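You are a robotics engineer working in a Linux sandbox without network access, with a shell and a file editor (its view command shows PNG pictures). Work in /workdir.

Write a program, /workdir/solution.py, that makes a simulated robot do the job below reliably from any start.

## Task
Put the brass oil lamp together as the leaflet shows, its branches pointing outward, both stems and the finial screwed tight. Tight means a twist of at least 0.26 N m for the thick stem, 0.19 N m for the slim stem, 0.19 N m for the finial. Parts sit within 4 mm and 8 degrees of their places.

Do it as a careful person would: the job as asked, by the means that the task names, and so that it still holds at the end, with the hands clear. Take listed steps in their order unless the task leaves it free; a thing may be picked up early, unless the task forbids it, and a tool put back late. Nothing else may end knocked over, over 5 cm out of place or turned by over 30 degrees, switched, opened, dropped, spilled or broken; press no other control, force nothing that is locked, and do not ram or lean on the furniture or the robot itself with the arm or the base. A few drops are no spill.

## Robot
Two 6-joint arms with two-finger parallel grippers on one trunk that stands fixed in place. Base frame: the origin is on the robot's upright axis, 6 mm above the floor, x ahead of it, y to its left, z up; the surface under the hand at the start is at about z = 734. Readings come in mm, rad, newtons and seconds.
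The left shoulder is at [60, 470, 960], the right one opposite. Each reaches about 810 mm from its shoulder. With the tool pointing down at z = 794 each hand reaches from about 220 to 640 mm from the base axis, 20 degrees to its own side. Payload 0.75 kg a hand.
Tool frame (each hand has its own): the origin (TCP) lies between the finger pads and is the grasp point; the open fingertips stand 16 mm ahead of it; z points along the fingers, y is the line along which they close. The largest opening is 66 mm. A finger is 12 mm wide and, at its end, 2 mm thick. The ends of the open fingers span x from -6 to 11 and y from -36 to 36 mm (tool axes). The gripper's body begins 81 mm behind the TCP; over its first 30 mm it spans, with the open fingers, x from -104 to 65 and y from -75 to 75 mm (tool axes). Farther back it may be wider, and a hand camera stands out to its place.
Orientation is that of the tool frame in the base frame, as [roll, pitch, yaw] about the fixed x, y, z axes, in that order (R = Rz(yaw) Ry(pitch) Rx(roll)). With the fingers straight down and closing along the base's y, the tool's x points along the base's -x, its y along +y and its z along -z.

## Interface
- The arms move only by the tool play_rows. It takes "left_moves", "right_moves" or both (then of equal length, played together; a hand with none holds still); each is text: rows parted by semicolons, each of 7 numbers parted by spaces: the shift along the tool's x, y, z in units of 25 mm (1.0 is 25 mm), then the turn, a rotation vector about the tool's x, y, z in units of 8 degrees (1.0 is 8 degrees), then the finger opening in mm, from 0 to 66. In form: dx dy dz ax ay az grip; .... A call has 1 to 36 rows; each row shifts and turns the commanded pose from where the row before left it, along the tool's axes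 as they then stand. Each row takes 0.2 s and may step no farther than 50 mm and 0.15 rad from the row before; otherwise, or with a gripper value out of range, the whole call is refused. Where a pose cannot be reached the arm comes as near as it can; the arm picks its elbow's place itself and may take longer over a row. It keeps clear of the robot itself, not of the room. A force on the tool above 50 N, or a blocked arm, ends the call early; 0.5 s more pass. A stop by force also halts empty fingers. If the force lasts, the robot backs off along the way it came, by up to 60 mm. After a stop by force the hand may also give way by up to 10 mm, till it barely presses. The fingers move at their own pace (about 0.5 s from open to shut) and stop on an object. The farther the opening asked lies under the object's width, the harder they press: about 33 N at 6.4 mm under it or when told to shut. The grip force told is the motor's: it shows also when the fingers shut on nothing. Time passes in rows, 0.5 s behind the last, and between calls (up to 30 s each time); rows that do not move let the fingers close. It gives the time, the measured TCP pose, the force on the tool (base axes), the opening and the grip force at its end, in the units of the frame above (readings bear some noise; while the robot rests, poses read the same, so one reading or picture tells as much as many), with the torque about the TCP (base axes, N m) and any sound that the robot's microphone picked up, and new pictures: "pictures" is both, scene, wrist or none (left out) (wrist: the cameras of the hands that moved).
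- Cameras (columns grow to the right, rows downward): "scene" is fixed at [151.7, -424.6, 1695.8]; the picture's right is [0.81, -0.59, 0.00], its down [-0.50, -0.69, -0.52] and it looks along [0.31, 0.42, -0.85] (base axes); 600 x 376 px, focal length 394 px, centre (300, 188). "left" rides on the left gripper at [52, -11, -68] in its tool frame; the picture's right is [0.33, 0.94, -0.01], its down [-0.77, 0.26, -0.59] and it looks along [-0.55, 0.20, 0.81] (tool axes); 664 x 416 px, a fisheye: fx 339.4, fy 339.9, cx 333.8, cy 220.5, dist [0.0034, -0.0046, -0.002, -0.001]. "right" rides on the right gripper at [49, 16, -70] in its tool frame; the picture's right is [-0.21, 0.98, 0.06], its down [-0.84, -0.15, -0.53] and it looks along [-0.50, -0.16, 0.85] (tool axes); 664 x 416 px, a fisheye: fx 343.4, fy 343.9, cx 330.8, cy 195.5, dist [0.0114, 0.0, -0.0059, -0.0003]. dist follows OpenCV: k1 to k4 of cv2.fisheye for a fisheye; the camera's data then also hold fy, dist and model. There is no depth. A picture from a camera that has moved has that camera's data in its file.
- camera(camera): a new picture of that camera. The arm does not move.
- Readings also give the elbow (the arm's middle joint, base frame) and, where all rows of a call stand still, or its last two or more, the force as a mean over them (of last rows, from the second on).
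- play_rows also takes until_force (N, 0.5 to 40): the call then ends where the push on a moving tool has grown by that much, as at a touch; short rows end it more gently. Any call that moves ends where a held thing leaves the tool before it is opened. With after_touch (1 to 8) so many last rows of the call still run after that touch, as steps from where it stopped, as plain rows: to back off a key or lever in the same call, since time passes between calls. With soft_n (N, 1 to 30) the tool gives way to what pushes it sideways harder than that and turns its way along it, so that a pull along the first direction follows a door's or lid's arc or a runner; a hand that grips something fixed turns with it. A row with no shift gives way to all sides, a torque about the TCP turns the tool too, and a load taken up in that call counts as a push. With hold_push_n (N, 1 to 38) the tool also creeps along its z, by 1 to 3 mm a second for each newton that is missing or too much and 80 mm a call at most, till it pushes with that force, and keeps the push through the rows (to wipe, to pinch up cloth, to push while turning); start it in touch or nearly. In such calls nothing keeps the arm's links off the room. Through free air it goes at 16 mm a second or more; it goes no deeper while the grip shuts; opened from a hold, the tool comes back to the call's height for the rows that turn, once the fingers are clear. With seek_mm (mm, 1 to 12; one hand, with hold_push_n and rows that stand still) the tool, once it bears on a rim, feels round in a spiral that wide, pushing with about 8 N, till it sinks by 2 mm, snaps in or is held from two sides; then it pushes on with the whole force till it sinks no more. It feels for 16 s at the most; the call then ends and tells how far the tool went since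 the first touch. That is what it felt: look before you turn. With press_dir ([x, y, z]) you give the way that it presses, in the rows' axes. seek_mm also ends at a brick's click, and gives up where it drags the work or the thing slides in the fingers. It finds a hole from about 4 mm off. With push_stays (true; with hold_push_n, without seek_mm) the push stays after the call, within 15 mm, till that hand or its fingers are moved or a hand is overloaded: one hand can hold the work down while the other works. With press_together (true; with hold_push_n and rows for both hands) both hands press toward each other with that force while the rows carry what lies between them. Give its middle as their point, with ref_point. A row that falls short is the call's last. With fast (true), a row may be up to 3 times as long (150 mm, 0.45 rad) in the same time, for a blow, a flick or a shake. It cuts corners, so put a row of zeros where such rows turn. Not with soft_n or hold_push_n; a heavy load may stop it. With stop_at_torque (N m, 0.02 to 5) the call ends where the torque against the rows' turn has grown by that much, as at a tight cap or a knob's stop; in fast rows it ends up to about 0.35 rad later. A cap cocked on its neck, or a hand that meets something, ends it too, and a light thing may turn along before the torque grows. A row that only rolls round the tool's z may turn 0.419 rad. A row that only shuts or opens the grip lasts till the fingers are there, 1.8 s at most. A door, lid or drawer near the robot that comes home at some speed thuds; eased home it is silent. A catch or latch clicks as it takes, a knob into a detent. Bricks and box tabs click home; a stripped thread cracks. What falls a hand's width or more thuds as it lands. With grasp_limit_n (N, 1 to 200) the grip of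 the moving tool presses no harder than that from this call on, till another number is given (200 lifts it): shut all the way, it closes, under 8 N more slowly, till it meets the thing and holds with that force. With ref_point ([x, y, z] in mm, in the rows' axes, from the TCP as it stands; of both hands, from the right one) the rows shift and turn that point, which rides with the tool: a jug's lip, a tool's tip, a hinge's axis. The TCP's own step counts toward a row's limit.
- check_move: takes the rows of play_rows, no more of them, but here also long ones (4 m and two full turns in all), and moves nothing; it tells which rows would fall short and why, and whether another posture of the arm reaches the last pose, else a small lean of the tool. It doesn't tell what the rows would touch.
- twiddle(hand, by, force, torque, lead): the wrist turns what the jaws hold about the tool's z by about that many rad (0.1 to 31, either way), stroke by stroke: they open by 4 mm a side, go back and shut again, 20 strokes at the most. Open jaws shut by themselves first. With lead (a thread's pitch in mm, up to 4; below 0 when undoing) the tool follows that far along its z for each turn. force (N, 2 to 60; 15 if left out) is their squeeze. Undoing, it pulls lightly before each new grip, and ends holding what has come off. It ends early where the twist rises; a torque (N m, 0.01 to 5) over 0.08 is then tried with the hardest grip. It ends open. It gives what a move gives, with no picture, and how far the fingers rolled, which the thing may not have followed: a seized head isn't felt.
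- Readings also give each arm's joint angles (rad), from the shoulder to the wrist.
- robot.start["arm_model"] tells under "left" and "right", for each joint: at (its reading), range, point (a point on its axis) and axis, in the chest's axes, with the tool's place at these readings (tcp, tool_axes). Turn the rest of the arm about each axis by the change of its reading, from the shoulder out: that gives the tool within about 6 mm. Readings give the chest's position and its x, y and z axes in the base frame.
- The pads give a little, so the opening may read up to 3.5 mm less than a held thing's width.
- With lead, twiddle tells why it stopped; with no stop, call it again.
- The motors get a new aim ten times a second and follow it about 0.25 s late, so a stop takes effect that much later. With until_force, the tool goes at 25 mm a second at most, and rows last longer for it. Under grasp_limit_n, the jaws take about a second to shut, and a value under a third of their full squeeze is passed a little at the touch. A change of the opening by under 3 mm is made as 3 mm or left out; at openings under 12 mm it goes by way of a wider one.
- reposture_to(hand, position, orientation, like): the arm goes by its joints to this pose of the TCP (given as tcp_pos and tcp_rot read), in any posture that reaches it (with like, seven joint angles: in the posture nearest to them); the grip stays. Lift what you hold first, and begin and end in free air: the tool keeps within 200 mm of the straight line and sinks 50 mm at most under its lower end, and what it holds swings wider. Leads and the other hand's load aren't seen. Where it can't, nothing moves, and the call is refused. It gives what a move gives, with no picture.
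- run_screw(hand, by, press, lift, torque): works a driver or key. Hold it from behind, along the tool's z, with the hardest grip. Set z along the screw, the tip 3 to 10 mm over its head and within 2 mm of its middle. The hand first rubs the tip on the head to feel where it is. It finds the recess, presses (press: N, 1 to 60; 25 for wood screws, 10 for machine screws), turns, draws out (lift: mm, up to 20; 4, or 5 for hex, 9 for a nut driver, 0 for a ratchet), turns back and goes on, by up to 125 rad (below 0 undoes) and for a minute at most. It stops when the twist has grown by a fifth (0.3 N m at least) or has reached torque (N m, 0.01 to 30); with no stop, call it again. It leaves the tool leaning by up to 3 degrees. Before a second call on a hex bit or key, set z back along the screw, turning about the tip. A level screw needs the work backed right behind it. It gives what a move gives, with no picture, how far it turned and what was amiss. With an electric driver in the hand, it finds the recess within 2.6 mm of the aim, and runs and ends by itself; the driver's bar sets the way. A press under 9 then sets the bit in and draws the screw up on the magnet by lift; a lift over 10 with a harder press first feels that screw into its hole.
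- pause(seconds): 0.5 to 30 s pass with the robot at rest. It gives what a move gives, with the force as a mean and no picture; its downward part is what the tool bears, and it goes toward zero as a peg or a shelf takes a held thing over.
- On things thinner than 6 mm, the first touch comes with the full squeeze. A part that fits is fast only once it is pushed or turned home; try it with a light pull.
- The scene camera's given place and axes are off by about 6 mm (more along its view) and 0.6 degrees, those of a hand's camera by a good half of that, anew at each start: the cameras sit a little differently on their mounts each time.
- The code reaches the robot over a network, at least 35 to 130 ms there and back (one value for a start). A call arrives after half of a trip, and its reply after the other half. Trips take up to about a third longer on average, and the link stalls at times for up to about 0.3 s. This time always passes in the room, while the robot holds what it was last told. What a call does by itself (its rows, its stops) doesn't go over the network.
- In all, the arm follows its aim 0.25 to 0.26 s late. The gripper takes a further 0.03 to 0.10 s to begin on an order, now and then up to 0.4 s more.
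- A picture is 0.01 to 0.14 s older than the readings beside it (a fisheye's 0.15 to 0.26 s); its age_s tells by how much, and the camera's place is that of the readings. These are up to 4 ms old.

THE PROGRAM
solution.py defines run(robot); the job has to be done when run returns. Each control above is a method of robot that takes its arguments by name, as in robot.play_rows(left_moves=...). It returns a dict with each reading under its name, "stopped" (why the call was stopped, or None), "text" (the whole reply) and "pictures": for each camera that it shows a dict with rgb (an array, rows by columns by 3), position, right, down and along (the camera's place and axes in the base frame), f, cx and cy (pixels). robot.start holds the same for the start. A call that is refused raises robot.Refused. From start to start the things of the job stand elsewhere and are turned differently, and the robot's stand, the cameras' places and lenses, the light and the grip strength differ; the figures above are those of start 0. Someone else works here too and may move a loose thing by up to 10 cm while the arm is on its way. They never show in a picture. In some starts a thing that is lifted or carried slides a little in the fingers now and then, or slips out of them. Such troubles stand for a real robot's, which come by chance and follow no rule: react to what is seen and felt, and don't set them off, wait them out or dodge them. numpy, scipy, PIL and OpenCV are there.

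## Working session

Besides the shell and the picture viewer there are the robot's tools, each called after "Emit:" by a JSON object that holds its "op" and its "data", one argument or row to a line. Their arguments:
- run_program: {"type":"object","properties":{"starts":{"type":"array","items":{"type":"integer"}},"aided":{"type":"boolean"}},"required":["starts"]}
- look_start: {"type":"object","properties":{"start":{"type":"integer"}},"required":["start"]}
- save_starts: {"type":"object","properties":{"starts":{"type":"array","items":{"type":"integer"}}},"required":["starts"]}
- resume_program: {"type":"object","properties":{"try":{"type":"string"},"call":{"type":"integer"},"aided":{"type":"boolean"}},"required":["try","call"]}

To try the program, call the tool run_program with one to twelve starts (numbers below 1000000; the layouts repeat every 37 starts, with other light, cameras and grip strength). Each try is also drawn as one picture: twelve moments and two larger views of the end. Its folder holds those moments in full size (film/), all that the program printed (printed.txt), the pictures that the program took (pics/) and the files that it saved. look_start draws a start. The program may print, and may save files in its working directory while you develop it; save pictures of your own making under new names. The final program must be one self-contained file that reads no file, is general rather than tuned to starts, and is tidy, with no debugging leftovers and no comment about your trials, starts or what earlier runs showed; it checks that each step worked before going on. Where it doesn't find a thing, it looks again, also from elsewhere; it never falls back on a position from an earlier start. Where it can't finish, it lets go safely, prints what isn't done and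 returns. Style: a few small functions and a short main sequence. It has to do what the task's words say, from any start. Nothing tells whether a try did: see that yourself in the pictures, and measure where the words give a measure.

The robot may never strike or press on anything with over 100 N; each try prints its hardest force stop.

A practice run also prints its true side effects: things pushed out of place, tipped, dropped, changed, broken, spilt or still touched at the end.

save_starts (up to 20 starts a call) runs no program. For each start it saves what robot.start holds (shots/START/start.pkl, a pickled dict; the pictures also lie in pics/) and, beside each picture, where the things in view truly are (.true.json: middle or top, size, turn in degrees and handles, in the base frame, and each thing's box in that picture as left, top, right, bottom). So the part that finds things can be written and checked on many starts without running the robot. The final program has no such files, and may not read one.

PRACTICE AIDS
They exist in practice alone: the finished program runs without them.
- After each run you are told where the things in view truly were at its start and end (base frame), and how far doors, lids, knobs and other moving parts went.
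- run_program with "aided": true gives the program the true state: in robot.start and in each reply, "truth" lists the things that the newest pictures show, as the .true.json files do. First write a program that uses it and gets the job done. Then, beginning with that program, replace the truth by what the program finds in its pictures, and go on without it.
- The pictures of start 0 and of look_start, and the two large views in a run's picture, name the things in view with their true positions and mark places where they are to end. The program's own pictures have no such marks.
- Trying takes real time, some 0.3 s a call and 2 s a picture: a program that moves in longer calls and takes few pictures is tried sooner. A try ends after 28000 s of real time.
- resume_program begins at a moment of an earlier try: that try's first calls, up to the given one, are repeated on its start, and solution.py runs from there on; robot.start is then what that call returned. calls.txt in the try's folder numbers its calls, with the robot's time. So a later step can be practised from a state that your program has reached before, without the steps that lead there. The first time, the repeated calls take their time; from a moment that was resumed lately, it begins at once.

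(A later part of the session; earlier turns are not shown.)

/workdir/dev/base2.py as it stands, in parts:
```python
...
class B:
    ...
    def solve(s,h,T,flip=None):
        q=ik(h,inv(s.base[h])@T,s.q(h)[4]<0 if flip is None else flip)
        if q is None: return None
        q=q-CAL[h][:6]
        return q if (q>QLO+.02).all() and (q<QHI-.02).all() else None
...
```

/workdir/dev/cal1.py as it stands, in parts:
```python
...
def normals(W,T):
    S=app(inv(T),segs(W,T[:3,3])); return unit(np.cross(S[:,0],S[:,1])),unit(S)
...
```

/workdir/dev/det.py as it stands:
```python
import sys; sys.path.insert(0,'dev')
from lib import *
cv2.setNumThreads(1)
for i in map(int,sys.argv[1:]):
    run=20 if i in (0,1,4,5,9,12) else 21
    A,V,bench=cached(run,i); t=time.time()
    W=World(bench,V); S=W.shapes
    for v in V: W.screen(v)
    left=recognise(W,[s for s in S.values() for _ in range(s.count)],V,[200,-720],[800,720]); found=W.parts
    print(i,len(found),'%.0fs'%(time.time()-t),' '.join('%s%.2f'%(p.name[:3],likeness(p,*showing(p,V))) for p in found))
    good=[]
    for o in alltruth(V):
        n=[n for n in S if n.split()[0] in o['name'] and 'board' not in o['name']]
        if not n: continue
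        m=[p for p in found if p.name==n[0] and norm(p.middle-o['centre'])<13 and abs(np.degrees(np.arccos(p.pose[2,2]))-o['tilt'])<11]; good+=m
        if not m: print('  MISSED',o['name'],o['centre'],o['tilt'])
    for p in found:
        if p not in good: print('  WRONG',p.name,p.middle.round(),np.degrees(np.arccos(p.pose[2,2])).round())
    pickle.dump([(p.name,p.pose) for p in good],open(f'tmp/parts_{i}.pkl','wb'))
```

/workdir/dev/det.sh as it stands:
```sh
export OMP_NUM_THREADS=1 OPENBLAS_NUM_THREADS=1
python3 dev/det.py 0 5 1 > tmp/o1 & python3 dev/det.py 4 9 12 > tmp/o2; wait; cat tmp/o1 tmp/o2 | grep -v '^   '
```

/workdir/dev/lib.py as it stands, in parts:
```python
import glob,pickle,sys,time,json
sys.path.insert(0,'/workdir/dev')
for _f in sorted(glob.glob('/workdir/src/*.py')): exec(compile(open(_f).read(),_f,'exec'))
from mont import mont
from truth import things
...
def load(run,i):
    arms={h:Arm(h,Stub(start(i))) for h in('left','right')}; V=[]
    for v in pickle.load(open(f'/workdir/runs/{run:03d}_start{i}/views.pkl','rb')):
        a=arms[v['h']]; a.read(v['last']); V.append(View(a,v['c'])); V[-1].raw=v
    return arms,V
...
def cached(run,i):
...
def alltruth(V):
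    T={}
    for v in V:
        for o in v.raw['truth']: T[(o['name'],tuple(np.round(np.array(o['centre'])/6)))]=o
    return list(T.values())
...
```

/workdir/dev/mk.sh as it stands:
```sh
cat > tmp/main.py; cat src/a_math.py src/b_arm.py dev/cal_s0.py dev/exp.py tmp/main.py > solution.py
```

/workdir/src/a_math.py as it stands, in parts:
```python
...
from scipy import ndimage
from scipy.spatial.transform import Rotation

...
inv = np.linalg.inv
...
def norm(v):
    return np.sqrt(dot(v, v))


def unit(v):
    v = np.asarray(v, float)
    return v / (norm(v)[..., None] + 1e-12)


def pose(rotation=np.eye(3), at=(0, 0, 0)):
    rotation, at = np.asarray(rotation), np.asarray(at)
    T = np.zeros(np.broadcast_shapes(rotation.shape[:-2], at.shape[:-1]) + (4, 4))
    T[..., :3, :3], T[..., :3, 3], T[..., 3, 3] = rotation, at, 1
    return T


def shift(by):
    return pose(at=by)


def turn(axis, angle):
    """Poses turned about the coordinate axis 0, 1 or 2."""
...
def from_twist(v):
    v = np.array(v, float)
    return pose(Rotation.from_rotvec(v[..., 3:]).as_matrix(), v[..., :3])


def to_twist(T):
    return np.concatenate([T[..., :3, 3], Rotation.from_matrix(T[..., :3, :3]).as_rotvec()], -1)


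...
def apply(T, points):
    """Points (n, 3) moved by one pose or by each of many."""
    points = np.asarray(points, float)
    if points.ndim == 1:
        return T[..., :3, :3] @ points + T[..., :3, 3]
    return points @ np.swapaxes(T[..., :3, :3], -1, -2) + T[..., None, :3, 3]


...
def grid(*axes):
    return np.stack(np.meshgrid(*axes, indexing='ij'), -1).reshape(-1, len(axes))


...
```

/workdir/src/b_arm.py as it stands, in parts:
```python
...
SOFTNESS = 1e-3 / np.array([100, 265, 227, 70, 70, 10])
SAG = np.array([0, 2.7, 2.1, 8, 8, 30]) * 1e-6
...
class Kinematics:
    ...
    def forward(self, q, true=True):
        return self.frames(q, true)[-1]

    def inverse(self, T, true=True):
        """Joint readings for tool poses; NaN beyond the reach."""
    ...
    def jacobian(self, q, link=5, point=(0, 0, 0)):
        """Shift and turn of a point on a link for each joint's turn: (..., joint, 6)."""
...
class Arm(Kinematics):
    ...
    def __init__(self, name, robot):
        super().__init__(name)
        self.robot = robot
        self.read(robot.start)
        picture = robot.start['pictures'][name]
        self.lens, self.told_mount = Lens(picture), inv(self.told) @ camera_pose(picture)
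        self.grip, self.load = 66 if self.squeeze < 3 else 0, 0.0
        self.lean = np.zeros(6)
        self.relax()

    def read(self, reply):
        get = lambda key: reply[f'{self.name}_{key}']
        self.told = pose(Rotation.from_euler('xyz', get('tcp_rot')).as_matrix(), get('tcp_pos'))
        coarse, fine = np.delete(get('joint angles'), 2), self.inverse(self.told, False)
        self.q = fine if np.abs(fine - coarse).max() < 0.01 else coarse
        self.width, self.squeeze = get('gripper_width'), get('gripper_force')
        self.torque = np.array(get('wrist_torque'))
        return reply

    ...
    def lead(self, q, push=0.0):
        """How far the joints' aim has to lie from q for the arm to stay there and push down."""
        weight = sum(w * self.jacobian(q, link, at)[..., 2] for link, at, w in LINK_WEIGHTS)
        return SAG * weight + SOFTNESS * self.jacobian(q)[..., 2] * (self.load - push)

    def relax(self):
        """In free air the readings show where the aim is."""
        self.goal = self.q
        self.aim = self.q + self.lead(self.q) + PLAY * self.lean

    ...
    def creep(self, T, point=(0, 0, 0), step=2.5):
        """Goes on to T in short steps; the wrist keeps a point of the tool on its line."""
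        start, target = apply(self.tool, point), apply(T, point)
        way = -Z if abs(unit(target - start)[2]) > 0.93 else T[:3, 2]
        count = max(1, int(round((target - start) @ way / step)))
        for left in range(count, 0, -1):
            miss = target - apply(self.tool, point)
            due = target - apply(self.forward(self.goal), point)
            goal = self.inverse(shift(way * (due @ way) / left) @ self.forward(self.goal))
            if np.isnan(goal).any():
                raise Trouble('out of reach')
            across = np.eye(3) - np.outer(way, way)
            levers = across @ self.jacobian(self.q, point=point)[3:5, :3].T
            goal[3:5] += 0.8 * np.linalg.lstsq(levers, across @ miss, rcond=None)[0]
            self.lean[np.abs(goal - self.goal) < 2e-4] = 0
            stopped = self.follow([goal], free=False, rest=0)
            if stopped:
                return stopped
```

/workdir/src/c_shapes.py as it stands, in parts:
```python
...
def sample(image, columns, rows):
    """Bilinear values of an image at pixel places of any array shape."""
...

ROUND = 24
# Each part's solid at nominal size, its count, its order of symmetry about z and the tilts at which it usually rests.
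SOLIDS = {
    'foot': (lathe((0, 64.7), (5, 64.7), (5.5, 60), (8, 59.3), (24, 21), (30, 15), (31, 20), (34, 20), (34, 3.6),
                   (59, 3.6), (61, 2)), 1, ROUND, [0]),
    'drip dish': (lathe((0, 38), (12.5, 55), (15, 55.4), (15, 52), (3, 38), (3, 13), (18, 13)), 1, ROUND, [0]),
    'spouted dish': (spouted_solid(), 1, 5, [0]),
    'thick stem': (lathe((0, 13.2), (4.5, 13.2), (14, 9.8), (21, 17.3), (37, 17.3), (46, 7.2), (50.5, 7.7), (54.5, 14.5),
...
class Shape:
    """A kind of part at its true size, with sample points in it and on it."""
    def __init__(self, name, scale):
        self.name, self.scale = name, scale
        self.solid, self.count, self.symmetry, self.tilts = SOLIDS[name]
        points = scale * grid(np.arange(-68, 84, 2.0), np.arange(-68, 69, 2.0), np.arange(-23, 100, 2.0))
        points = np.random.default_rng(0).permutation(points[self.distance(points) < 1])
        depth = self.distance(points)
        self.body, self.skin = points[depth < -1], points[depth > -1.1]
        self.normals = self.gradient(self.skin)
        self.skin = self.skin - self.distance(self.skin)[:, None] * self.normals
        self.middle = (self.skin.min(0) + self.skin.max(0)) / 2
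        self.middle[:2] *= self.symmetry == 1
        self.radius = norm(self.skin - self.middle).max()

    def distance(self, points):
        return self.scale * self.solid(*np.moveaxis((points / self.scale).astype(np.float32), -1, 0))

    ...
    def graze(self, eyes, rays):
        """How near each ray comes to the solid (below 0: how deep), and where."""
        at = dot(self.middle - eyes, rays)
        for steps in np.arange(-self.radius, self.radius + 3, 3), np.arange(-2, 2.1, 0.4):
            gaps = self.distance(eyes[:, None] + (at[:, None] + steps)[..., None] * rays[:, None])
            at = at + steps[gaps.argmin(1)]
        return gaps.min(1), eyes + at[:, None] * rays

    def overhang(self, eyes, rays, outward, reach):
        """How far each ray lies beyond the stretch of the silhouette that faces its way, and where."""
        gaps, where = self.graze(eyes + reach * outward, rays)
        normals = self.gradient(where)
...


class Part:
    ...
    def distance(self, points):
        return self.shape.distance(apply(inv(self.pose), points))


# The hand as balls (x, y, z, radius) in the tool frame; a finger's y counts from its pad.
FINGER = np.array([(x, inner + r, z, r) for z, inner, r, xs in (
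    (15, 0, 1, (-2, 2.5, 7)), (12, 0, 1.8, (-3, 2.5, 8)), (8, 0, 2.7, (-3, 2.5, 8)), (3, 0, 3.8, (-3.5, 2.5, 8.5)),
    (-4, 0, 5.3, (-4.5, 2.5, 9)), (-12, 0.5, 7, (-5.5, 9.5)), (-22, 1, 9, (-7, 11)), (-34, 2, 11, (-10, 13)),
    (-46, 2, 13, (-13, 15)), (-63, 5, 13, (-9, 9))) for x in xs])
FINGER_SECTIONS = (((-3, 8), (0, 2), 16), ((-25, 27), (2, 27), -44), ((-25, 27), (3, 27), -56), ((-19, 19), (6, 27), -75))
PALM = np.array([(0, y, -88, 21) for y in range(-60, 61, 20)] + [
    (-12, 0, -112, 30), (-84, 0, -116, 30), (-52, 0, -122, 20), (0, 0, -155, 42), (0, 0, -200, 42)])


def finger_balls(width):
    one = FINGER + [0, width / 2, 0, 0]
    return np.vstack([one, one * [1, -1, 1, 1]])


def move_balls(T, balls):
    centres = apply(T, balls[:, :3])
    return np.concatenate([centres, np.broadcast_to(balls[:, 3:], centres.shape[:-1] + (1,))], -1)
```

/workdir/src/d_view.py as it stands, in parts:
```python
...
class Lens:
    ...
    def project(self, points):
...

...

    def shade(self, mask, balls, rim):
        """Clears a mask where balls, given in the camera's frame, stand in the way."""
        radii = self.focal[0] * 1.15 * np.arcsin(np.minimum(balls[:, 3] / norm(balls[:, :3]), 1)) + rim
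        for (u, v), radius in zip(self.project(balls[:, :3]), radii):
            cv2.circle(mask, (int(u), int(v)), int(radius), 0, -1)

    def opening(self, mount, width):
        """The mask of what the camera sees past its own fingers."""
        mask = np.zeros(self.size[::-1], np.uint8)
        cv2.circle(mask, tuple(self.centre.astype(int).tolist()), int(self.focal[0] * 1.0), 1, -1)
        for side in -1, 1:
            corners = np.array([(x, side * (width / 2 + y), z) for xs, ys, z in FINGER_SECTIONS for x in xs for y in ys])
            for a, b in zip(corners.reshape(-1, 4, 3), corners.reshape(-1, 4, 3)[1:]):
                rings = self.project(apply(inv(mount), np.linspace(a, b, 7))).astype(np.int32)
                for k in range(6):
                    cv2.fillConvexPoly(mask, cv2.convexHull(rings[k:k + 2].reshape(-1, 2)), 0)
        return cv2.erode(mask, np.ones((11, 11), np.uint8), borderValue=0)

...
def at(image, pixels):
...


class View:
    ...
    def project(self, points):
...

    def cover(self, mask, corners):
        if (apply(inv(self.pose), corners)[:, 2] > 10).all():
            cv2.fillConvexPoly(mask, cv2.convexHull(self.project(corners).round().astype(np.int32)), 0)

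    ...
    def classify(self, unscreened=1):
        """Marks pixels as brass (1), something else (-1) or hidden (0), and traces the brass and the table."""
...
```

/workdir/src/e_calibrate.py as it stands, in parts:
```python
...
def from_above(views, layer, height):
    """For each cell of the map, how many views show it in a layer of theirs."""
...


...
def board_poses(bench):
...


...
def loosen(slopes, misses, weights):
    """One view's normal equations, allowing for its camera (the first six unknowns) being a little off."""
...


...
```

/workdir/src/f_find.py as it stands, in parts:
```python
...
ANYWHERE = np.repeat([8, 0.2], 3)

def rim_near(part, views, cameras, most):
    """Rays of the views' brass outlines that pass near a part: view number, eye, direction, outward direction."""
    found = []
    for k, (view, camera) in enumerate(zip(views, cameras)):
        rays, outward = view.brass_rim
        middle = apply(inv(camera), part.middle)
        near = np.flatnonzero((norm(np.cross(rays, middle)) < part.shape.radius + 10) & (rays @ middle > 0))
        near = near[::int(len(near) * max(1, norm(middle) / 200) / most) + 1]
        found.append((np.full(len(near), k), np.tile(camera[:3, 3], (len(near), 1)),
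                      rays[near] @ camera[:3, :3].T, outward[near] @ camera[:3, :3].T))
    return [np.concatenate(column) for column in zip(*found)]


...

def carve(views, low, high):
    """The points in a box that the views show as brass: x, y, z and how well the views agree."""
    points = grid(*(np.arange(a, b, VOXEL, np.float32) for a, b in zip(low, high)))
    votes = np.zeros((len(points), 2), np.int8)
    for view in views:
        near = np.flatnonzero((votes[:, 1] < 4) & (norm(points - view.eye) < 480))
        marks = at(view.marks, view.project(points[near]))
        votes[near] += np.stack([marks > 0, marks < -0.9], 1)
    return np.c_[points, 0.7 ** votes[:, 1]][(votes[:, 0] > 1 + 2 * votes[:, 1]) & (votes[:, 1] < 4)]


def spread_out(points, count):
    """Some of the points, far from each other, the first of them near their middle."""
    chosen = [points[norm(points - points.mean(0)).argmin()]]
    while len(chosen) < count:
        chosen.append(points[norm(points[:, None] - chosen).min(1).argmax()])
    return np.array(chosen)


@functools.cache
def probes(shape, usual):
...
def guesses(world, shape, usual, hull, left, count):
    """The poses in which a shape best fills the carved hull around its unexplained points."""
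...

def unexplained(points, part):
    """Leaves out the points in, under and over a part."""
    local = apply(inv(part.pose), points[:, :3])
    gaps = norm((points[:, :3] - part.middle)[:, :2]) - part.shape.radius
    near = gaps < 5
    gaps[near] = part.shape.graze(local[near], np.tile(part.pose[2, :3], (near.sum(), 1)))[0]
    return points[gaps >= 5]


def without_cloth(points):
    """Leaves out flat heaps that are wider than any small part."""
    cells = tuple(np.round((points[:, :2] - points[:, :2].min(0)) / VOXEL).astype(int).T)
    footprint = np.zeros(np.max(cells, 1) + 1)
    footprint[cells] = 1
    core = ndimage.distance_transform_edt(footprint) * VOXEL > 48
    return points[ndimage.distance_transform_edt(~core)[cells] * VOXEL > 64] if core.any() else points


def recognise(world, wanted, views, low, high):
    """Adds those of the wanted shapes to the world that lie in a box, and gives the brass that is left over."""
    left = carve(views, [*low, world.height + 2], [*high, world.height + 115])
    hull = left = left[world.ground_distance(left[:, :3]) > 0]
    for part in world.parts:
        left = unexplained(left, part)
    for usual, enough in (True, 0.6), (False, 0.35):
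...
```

View /workdir/tmp/o.png

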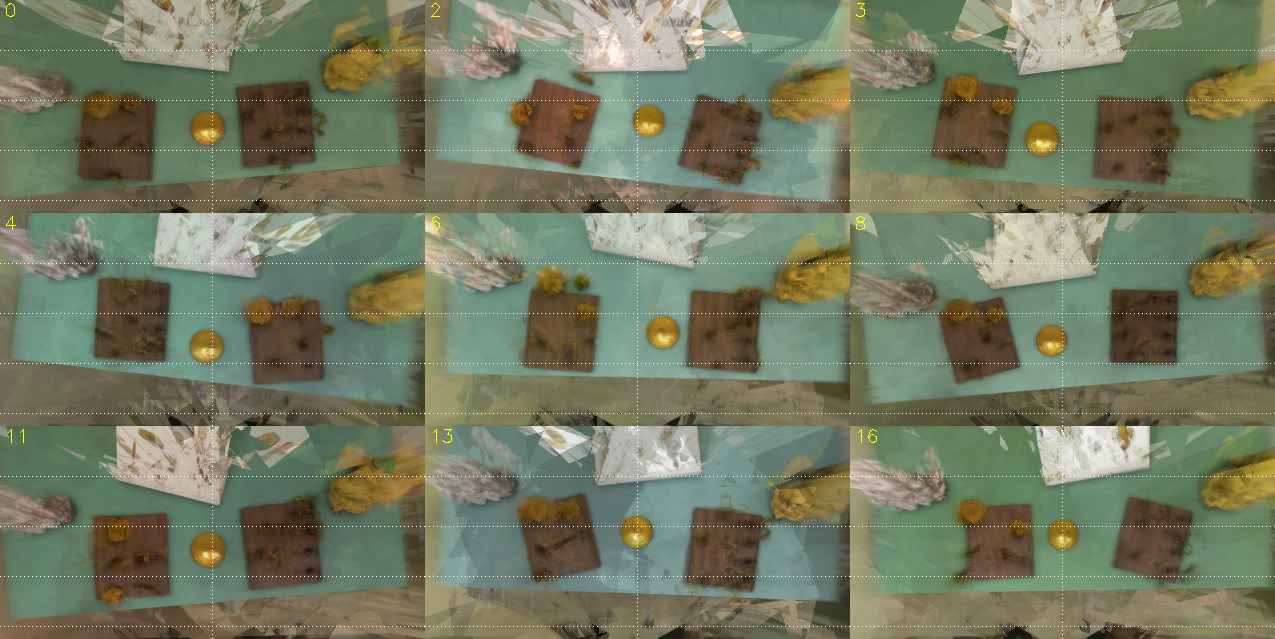

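```bash
cd /workdir && df -h . | tail -1 && python3 - <<'E'
import re
def sub(f,a,b):
    s=open(f).read(); assert s.count(a)==1,(f,a,s.count(a)); open(f,'w').write(s.replace(a,b))
def cut(f,a,b,new):
    s=open(f).read(); i=s.index(a); j=s.index(b,i) if b else len(s); open(f,'w').write(s[:i]+new+s[j:])
open('dev/ed.py','w').write('''def sub(f,a,b):
    f='/workdir/src/'+f if '/' not in f else f
    s=open(f).read(); assert s.count(a)==1,(f,a,s.count(a)); open(f,'w').write(s.replace(a,b))
def cut(f,a,b,new):
    f='/workdir/src/'+f if '/' not in f else f
    s=open(f).read(); i=s.index(a); j=s.index(b,i+1) if b else len(s); open(f,'w').write(s[:i]+new+s[j:])
''')
sub('src/a_math.py','from scipy.spatial.transform','from scipy.spatial.distance import cdist\nfrom scipy.spatial.transform')
cut('src/f_find.py','def rim_near','def carve','''def rim_near(part, views, most):
    """Rays of the views' brass outlines that pass near a part: view number, eye, direction, outward direction."""
    found = []
    for k, view in enumerate(views):
        rays, outward = view.brass_rim
        middle, axes = apply(inv(view.pose), part.middle), view.pose[:3, :3].T
        near = np.flatnonzero((norm(np.cross(rays, middle)) < part.shape.radius + 10) & (rays @ middle > 0))
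        near = near[::int(len(near) * max(1, norm(middle) / 200) / most) + 1]
        found.append((np.full(len(near), k), np.tile(view.eye, (len(near), 1)), rays[near] @ axes, outward[near] @ axes))
    return [np.concatenate(column) for column in zip(*found)]


def rim_misses(part, rim, blur):
    """For each ray of a rim: view number, outward direction, the part's point by it, their distance and a weight."""
    owner, eyes, rays, outward = rim
    axes = part.pose[:3, :3]
    gaps, where = part.shape.overhang(apply(inv(part.pose), eyes), rays @ axes, outward @ axes, 2 * blur)
    weights = (np.maximum(1 - (gaps / (3 * blur)) ** 2, 0) / (3 * blur)) ** 2
    return np.c_[owner, outward, apply(part.pose, where), gaps, weights]


def levers(pivot, misses):
    outward = misses[:, 1:4] @ pivot[:3, :3]
    return np.c_[outward, np.cross(apply(inv(pivot), misses[:, 4:7]), outward)]


def settle(bodies, views, blurs=(3, 2.4, 1.8, 1.3, 1, 0.7, 0.5, 0.5), most=150):
    """Moves bodies onto their outlines in the views. A body is (parts, pivot, likely move in the pivot's axes)."""
    rims = {part: rim_near(part, views, most) for parts, *_ in bodies for part in parts}
    first = np.array([pivot for _, pivot, _ in bodies])
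    pivots, prior = first, np.concatenate([spread for *_, spread in bodies]) ** -2.0
    for blur in blurs:
        misses = [np.vstack([rim_misses(part, rims[part], blur) for part in parts]) for parts, *_ in bodies]
        slopes, misses = block_diag(*map(levers, pivots, misses)), np.vstack(misses)
        slopes = np.c_[levers(pivots[0], misses), slopes]
        matrix, vector = np.diag(prior), -prior * to_twist(inv(first) @ pivots).ravel()
        for own in (misses[:, 0] == k for k in range(len(views))):
            piece, pull = loosen(slopes[own], *misses[own, 7:].T)
            matrix, vector = matrix + piece[6:, 6:], vector + pull[6:]
        moves = pivots @ from_twist(np.linalg.solve(matrix, vector).reshape(-1, 6)) @ inv(pivots)
        pivots = moves @ pivots
        for (parts, *_), move in zip(bodies, moves):
            for part in parts:
                part.pose = move @ part.pose


def likeness(part, views, others=()):
    """Near 1 where the views show brass all over a part's silhouette and none just around it, other parts aside."""
    shape, counts = part.shape, []
    points = apply(part.pose, shape.skin[:240] + shape.normals[:240] * np.resize([-1, 3.5], (240, 1)))
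    for view in views:
        rays, marks = unit(points - view.eye), at(view.marks, view.project(points))
        for other in set(others) - {part}:
            marks[other.passing(view.eye, rays) < 1.5] = 0
        gaps, nearness = part.passing(view.eye, rays), min(1, 200 / norm(view.eye - part.middle)) ** 2
        counts.append([nearness * np.sum(zone & mark) for zone in (gaps < -0.7, gaps > 1.5) for mark in (marks < -0.5, marks > 0.5)])
    spilt, covered, clear, crowded = np.transpose(counts)
    share = np.average(np.minimum(spilt / (spilt + covered + 1), 0.3), weights=spilt + covered + 1e-6)
    return clear.sum() / (clear.sum() + crowded.sum() + 1) * covered.sum() / (covered.sum() + 2) - 4 * share


def showing(part, views, most=8):
    """The views that show the most of a part."""
    worth = [view.share(part) ** 2 / norm(view.eye - part.middle) for view in views]
    return [views[k] for k in np.argsort(worth)[::-1][:most]]


def refit(part, views, others=(), **options):
    """Moves a part onto its outline in the views, and tells how well it then agrees with them."""
    views = showing(part, views)
    settle([([part], part.pose @ shift(part.shape.middle), ANYWHERE)], views, **options)
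    return likeness(part, views, others)


''')
cut('src/f_find.py','def unexplained',None,'''def unexplained(points, part):
    """Leaves out the points in, under and over a part."""
    return points[part.passing(points[:, :3], Z) >= 5]


def recognise(world, views, low, high):
    """Adds the missing parts that lie in a box to the world, and keeps the brass that is left over as hints."""
    hull = carve(views, [*low, world.height + 2], [*high, world.height + 115])
    hull = left = hull[(world.ground_distance(hull[:, :3]) > 0) & (on_map(world.foreign, hull) > 0)]
    for part in world.parts:
        left = unexplained(left, part)
    for usual, enough in (True, 0.65), (False, 0.45):
        for shape in world.missing():
            tried = list(guesses(world, shape, usual, hull, left, 8 if usual else 16)) if len(left) else []
            scores = [refit(part, views, blurs=(4, 3.5, 3, 2.4, 1.8, 1.3, 1), most=50) + world.has_room(part) for part in tried]
            tried = [tried[k] for k in np.argsort(scores)[-2:]]
            scores = [refit(part, views, world.parts) * world.has_room(part) for part in tried]
            if tried: debug(f'   {shape.name:13s}', np.array(scores), tried[np.argmax(scores)], len(left))  # DEV
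            if max(scores, default=0) > enough:
                world.parts.append(tried[np.argmax(scores)])
                left = unexplained(left, world.parts[-1])
    outside = ((world.hints[:, :2] < low) | (world.hints[:, :2] > high)).any(1)
    world.hints = np.vstack([world.hints[outside], left[:, :3]])
''')
sub('src/a_math.py','from scipy.spatial.distance','from scipy.linalg import block_diag\nfrom scipy.spatial.distance')
sub('src/c_shapes.py','''        return self.shape.distance(apply(inv(self.pose), points))
''','''        return self.shape.distance(apply(inv(self.pose), points))

    def passing(self, eyes, rays):
        """How near each ray comes to the part."""
        eyes, rays = np.broadcast_arrays(eyes, rays)
        gaps = norm(np.cross(self.middle - eyes, rays)) - self.shape.radius
        near = gaps < 6
        if near.any():
            gaps[near] = self.shape.graze(apply(inv(self.pose), eyes[near]), rays[near] @ self.pose[:3, :3])[0]
        return gaps
    def __repr__(self): return f'<{self.name} {self.middle.round(1)} tilt {np.degrees(np.arccos(np.clip(self.pose[2, 2], -1, 1))):.1f}>'  # DEV
''')
sub('src/c_shapes.py','''        self.radius = norm(self.skin - self.middle).max()
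''','''        self.radius = norm(self.skin - self.middle).max()
        self.balls = np.c_[spread_out(self.skin[:600], 36), np.ones(36)]
        self.weight = BRASS_WEIGHT * np.clip(0.5 - depth / 2, 0, 1).sum() * (2 * scale) ** 3
''')
sub('src/c_shapes.py','ROUND = 24\n','ROUND = 24\nBRASS_WEIGHT = 8.3e-5\n')
s=open('src/f_find.py').read(); i=s.index('def spread_out'); j=s.index('@functools.cache'); fn=s[i:j]; open('src/f_find.py','w').write(s[:i]+s[j:])
open('src/a_math.py','a').write('\n\n'+fn.rstrip()+'\n')
sub('src/c_shapes.py','def move_balls','''def finger_pieces(width):
    """The fingers as tapered boxes: (piece, end, corner, xyz)."""
    rings = np.array([[[(x, side * (width / 2 + y), z) for x in xs for y in ys] for xs, ys, z in FINGER_SECTIONS] for side in (-1, 1)])
    return np.stack([rings[:, :-1], rings[:, 1:]], 2).reshape(-1, 2, 4, 3)


def ball_distance(points, balls):
    """The distance from points to the nearest of some balls, if it is under 100 mm."""
    gaps = np.full(points.shape[:-1], 100.0)
    near = ((points > balls[:, :3].min(0) - 130) & (points < balls[:, :3].max(0) + 130)).all(-1)
    gaps[near] = (cdist(points[near], balls[:, :3]) - balls[:, 3]).min(1)
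    return gaps


def move_balls''')
cut('src/d_view.py','        for side in -1, 1:\n            corners','        return cv2.erode','''        for ends in finger_pieces(width):
            rings = self.project(apply(inv(mount), np.linspace(*ends, 7))).astype(np.int32)
            for k in range(6):
                cv2.fillConvexPoly(mask, cv2.convexHull(rings[k:k + 2].reshape(-1, 2)), 0)
''')
cut('src/d_view.py','    def shade','    def opening','')
sub('src/d_view.py','    def cover(','''    def share(self, part):
        """How much of a part is in sight."""
        return at(self.open, self.project(apply(part.pose, part.shape.skin[:40]))).mean()

    def cover(''')
sub('src/b_arm.py','''            due = target - apply(self.forward(self.goal), point)
            goal = self.inverse(shift(way * (due @ way) / left)''','''            goal = self.inverse(shift(way * (miss @ way) / left)''')
sub('src/b_arm.py','''        self.grip, self.load = 66 if self.squeeze < 3 else 0, 0.0
''','''        self.grip, self.held = OPEN, None
''')
sub('src/b_arm.py','''        return SAG * weight + SOFTNESS * self.jacobian(q)[..., 2] * (self.load - push)
''','''        load = self.held.shape.weight if self.held else 0
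        return SAG * weight + SOFTNESS * self.jacobian(q)[..., 2] * (load - push)
''')
sub('src/b_arm.py','PLAY = ','PARK = np.array([0, 0, 1.7, 0, 1.4, 0])\nOPEN = 66\nPLAY = ')
sub('src/b_arm.py',"self.width, self.squeeze = get('gripper_width'), get('gripper_force')\n        self.torque = np.array(get('wrist_torque'))","self.width, self.torque = get('gripper_width'), np.array(get('wrist_torque'))")
E
cat > src/g_world.py <<'E'
# ---------------------------------------------------------------- what stands around

# Boxes on the boards: x, y and half the size along x, y, and the height of the top.
BLOCKS = [(x, *rest) for x in (-105, -35, 35, 105) for rest in ((-100, 11, 11, 40), (-46, 8, 5, 25))]
PEGS = [(-105, y, 2.5, 2.5, 21) for y in (-90, 0, 90)]
PLATFORM = np.array([175, 900, 833])


def box_distance(points, half):
    beyond = np.abs(points) - half
    return norm(np.maximum(beyond, 0)) + np.minimum(beyond.max(-1), 0)


def map_distance(region):
    return np.float32(5 * (ndimage.distance_transform_edt(~region) - ndimage.distance_transform_edt(region)))


def on_map(layer, points):
    return sample(layer, (points[..., 1] - MAP_Y[0]) / 5, (points[..., 0] - MAP_X[0]) / 5)


def darkness(views, spots):
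    """How much darker the views show spots than what lies right around them."""
    points = spots[:, None] + 7.5 * np.array([0 * X, X, Y, -X, -Y])
    found = []
    for view in views:
        pixels = view.project(points)
        light = at(view.rgb[..., 0].astype(np.float32), pixels)[at(view.open, pixels).all(1)] + 5
        found.extend(np.log(light[:, 1:].mean(1) / light[:, 0]) if norm(view.eye - spots.mean(0)) < 400 else [])
    return np.median(found)


class World:
    """The arms, the table, the boards with their blocks and pegs, and the parts that no hand holds."""

    def __init__(self, arms, bench, views):
        self.arms, self.height, self.scale, self.boards = arms, *bench[:2], board_poses(bench)
        self.shapes = {name: Shape(name, self.scale) for name in SOLIDS}
        self.parts, self.lamp, self.hints = [], [], np.zeros((0, 3))
        self.place_boxes(views)
        self.map_table(views)

    def place_boxes(self, views):
        ways = [board @ turn(2, yaw) for board in self.boards for yaw in (0, np.pi)]
        spots = lambda boxes, z: self.scale * np.array([(x, y, z) for x, y, *_ in boxes])
        blocked = np.argmax([darkness(views, apply(T, spots(BLOCKS[::2], 40))) for T in ways])
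        pegged = max(ways[:2] if blocked > 1 else ways[2:], key=lambda T: darkness(views, apply(T, spots(PEGS, 15))))
        self.boxes = [(T @ shift(self.scale * np.array([x, y, 0])), self.scale * np.array(half))
                      for T, boxes in ((ways[blocked], BLOCKS), (pegged, PEGS)) for x, y, *half in boxes + [(0, 0, *BOARD)]]

    def map_table(self, views):
        """Maps the distance to where the bare table ends, and to the leaflet and the cloths that lie at its back."""
        cells = grid(MAP_X, MAP_Y, [self.height + 1]).reshape(len(MAP_X), -1, 3)
        green = from_above(views, 'table', self.height) > 0.4 * from_above(views, 'open', self.height)
        wide = map_distance(map_distance(green | (self.ground_distance(cells) < 0)) > 36) < 38
        outskirts = (np.abs(cells[..., 0] - 480) > 315) | (np.abs(cells[..., 1]) > 710)
        beyond = ndimage.binary_propagation(wide & outskirts, mask=wide)
        self.inland, self.foreign = map_distance(beyond), map_distance(beyond & (cells[..., 0] > 480))

    def missing(self):
        known = [part.name for part in self.parts + [arm.held for arm in self.arms if arm.held]]
        return [shape for shape in self.shapes.values() for _ in range(shape.count - known.count(shape.name))]

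    def loose(self, name=None):
        return [part for part in self.parts if part not in self.lamp and name in (None, part.name)]

    def other(self, arm):
        return self.arms[arm is self.arms[0]]

    def nearest(self, point):
        return min(self.arms, key=lambda arm: norm(arm.shoulder - point))

    def ground_distance(self, points):
        gaps = points[..., 2] - self.height
        low = gaps < 110
        points, least = points[low], gaps[low]
        for T, half in self.boxes:
            near = np.abs(points[:, 1] - T[1, 3]) < norm(half[:2]) + 70
            least[near] = np.minimum(least[near], box_distance(apply(inv(T), points[near]), half))
        gaps[low] = least
        return gaps

    def distance(self, points, ignore=()):
        """The distance to anything but the arms. What stands behind and between the boards is tall and leans back."""
        height = points[..., 2] - self.height
        top = np.where(np.abs(points[..., 1] - self.boards[:, 1, 3].mean()) < 410, 270, 35)
        gaps = np.minimum.reduce([self.ground_distance(points), box_distance(points, PLATFORM),
                                  np.maximum(on_map(self.foreign, points) + 0.25 * height, height - top)])
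        for part in set(self.parts) - set(ignore):
            near = norm(points - part.middle) < part.shape.radius + 70
            gaps[near] = np.minimum(gaps[near], part.distance(points[near]))
        return gaps

    def has_room(self, part):
        points = apply(part.pose, part.shape.body[:100])
        gaps = [self.ground_distance(points)] + [other.distance(points) for other in self.parts if other is not part]
        return np.mean(np.min(gaps, 0) < -1) < 0.2

    def screen(self, view):
        """Classifies a view, taking it that a part may lie behind the blocks or the other hand."""
        mask, other = np.ones_like(view.open), self.other(view.arm)
        for piece in *finger_pieces(other.width), *PALM_BOXES:
            view.cover(mask, apply(other.tool, piece.reshape(-1, 3)))
        mask = cv2.erode(mask, np.ones((7, 7), np.uint8))
        for T, half in self.boxes[:len(BLOCKS)]:
            view.cover(mask, apply(T, grid([-half[0], half[0]], [-half[1], half[1]], [14, half[2]])))
        view.classify(mask)
E
python3 - <<'E'
import sys; sys.path.insert(0,'/workdir/dev')
from ed import *
sub('c_shapes.py','\n\ndef finger_balls','''PALM_BOXES = grid([-20, 20], [-76, 76], [-73, -98]), grid([-110, 68], [-30, 30], [-70, -220])


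def finger_balls''')
s=open('/workdir/dev/lib.py').read()
s=s.replace("from mont import mont","def debug(*a): print(*a)\nfrom mont import mont")
s+='''
def world_of(i):
    A,V,bench=cached(20 if i in (0,1,4,5,9,12) else 21,i)
    for a in A: a.q=PARK; a.relax()
    W=World(A,bench,V)
    for v in V: W.screen(v)
    return W,V
'''
open('/workdir/dev/lib.py','w').write(s)
open('/workdir/dev/ckpt.py','w').write('''import pickle,io,zlib,base64
_shapes={}
class _P(pickle.Pickler):
    def persistent_id(s,o):
        if isinstance(o,type) and globals().get(o.__name__) is o and o.__name__ in ('World','Arm','Lens','Part','View'): return o.__name__
        if isinstance(o,Shape): return (o.name,float(o.scale))
        if type(o).__name__ in ('Spy','Stub','Fake'): return 'spy'
class _U(pickle.Unpickler):
    def persistent_load(s,p):
        if isinstance(p,str): return globals().get(p)
        if p not in _shapes: _shapes[p]=Shape(*p)
        return _shapes[p]
def freeze(o):
    f=io.BytesIO(); _P(f).dump(o); return zlib.compress(f.getvalue(),1)
def thaw(b): return _U(io.BytesIO(zlib.decompress(b))).load()
''')
s=open('/workdir/dev/lib.py').read().replace("def debug(","exec(open('/workdir/dev/ckpt.py').read())\ndef debug(",1); open('/workdir/dev/lib.py','w').write(s)
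open('/workdir/dev/det.py','w').write('''import sys; sys.path.insert(0,'dev')
from lib import *
cv2.setNumThreads(1)
for i in map(int,sys.argv[1:]):
    W,V=world_of(i); t=time.time(); S=W.shapes
    recognise(W,V,[200,-720],[800,720]); found=W.parts
    print(i,len(found),'%.0fs'%(time.time()-t),' '.join('%s%.0f'%(p.name[:2],100*likeness(p,showing(p,V),found)) for p in found),len(W.hints))
    T=[(n,o) for o in alltruth(V) for n in S if n.split()[0] in o['name'] and 'board' not in o['name']]
    off=np.median([min((p.middle-o['centre'] for n,o in T if n==p.name),key=norm,default=0*X) for p in found],0)
    good=[]
    for n,o in T:
        m=[p for p in found if p.name==n and norm(p.middle-off-o['centre'])<10 and abs(np.degrees(np.arccos(p.pose[2,2]))-o['tilt'])<11]; good+=m
        if not m: print('  MISSED',o['name'],o['centre'],o['tilt'])
    for p in found:
        if p not in good: print('  WRONG',p)
    open(f'tmp/world_{i}.pkl','wb').write(freeze(W))
''')
open('/workdir/dev/det.sh','w').write('''export OMP_NUM_THREADS=1 OPENBLAS_NUM_THREADS=1
python3 dev/det.py 0 1 2 3 4 5 6 7 8 > tmp/o1 2>&1 & python3 dev/det.py 9 10 11 12 13 14 15 16 17 > tmp/o2 2>&1; wait; cat tmp/o1 tmp/o2 | grep -v '^    *[a-z]* *[a-z]* *\\['
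''')
E
sh dev/det.sh
```

```text
/dev/vda        252G  2.7G   79G   4% /
0 15 9s fo94 dr86 sp86 th73 hu72 cu95 cu92 cu86 cu87 sl75 fi94 br93 br80 br80 br79 1481
1 15 14s fo95 dr86 th81 hu94 cu88 cu86 cu87 cu86 sl78 br87 br83 br70 sp77 fi57 br64 1157
2 15 11s fo91 dr91 sp91 th81 hu91 cu83 cu83 cu75 cu70 fi82 br76 br75 br75 sl58 br53 966
3 15 13s fo90 dr90 sp85 th81 hu83 cu91 cu86 cu84 cu70 sl75 fi79 br69 br64 br58 br52 1378
4 15 11s fo85 dr89 sp90 th90 hu67 cu85 cu78 cu81 cu70 sl77 fi92 br86 br84 br65 br64 1119
5 15 15s fo92 dr79 sp89 th73 hu88 cu89 cu73 cu74 sl85 fi81 br75 br67 cu61 br59 br63 3546
6 14 12s fo86 dr89 sp87 th84 hu70 cu87 cu82 cu78 cu69 sl79 fi91 br83 br69 br60 1562
  MISSED lamp branch [406.0, -477.0, 759.0] 8
  MISSED lamp branch [671.0, -499.0, 754.0] 110
  WRONG <branch [ 680.9 -493.1  751.9] tilt 68.7>
7 15 8s fo91 dr77 sp86 th82 hu90 cu90 cu87 cu80 cu78 sl79 fi95 br88 br79 br89 br68 1689
8 15 11s fo91 dr88 sp90 th90 hu92 cu87 cu91 cu87 cu86 fi89 br88 br70 br68 sl57 br49 1011
9 14 11s fo91 dr80 sp93 th83 hu69 cu81 cu83 cu79 cu73 fi92 br82 br87 br77 sl55 1686
  MISSED lamp branch [492.0, -495.0, 786.0] 0
10 15 9s fo92 dr92 sp70 th80 hu69 cu94 cu95 cu95 cu91 sl85 fi91 br93 br83 br79 br68 3571
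11 15 12s fo92 dr85 sp80 th90 hu96 cu91 cu93 cu87 cu87 sl91 fi94 br86 br73 br67 br53 2000
12 15 8s fo90 dr87 sp80 th82 hu86 cu85 cu86 cu85 cu77 sl88 fi83 br93 br85 br83 br78 769
13 14 13s fo82 dr87 sp86 th70 hu69 cu80 cu76 cu72 cu68 sl84 br72 fi62 br63 br55 2163
  MISSED lamp branch [432.0, -421.0, 760.0] 8
14 15 12s fo93 dr91 sp82 th70 hu69 cu82 cu79 cu65 fi75 br84 br72 br71 cu66 sl62 br58 1596
15 15 11s fo91 dr93 sp84 th93 hu79 cu86 cu83 cu84 cu85 sl88 fi85 br88 br78 br77 br76 1442
16 15 12s fo79 dr86 sp93 th77 hu78 cu94 cu87 cu88 cu85 sl86 fi90 br91 br84 br67 br81 3597
17 15 10s fo87 dr88 sp79 th85 cu80 cu77 cu69 sl92 fi85 br84 br76 br74 br66 hu57 cu64 1945
  MISSED lamp hub [497.0, 391.0, 763.0] 0
  WRONG <hub [492.1 395.3 765. ] tilt 179.4>
```

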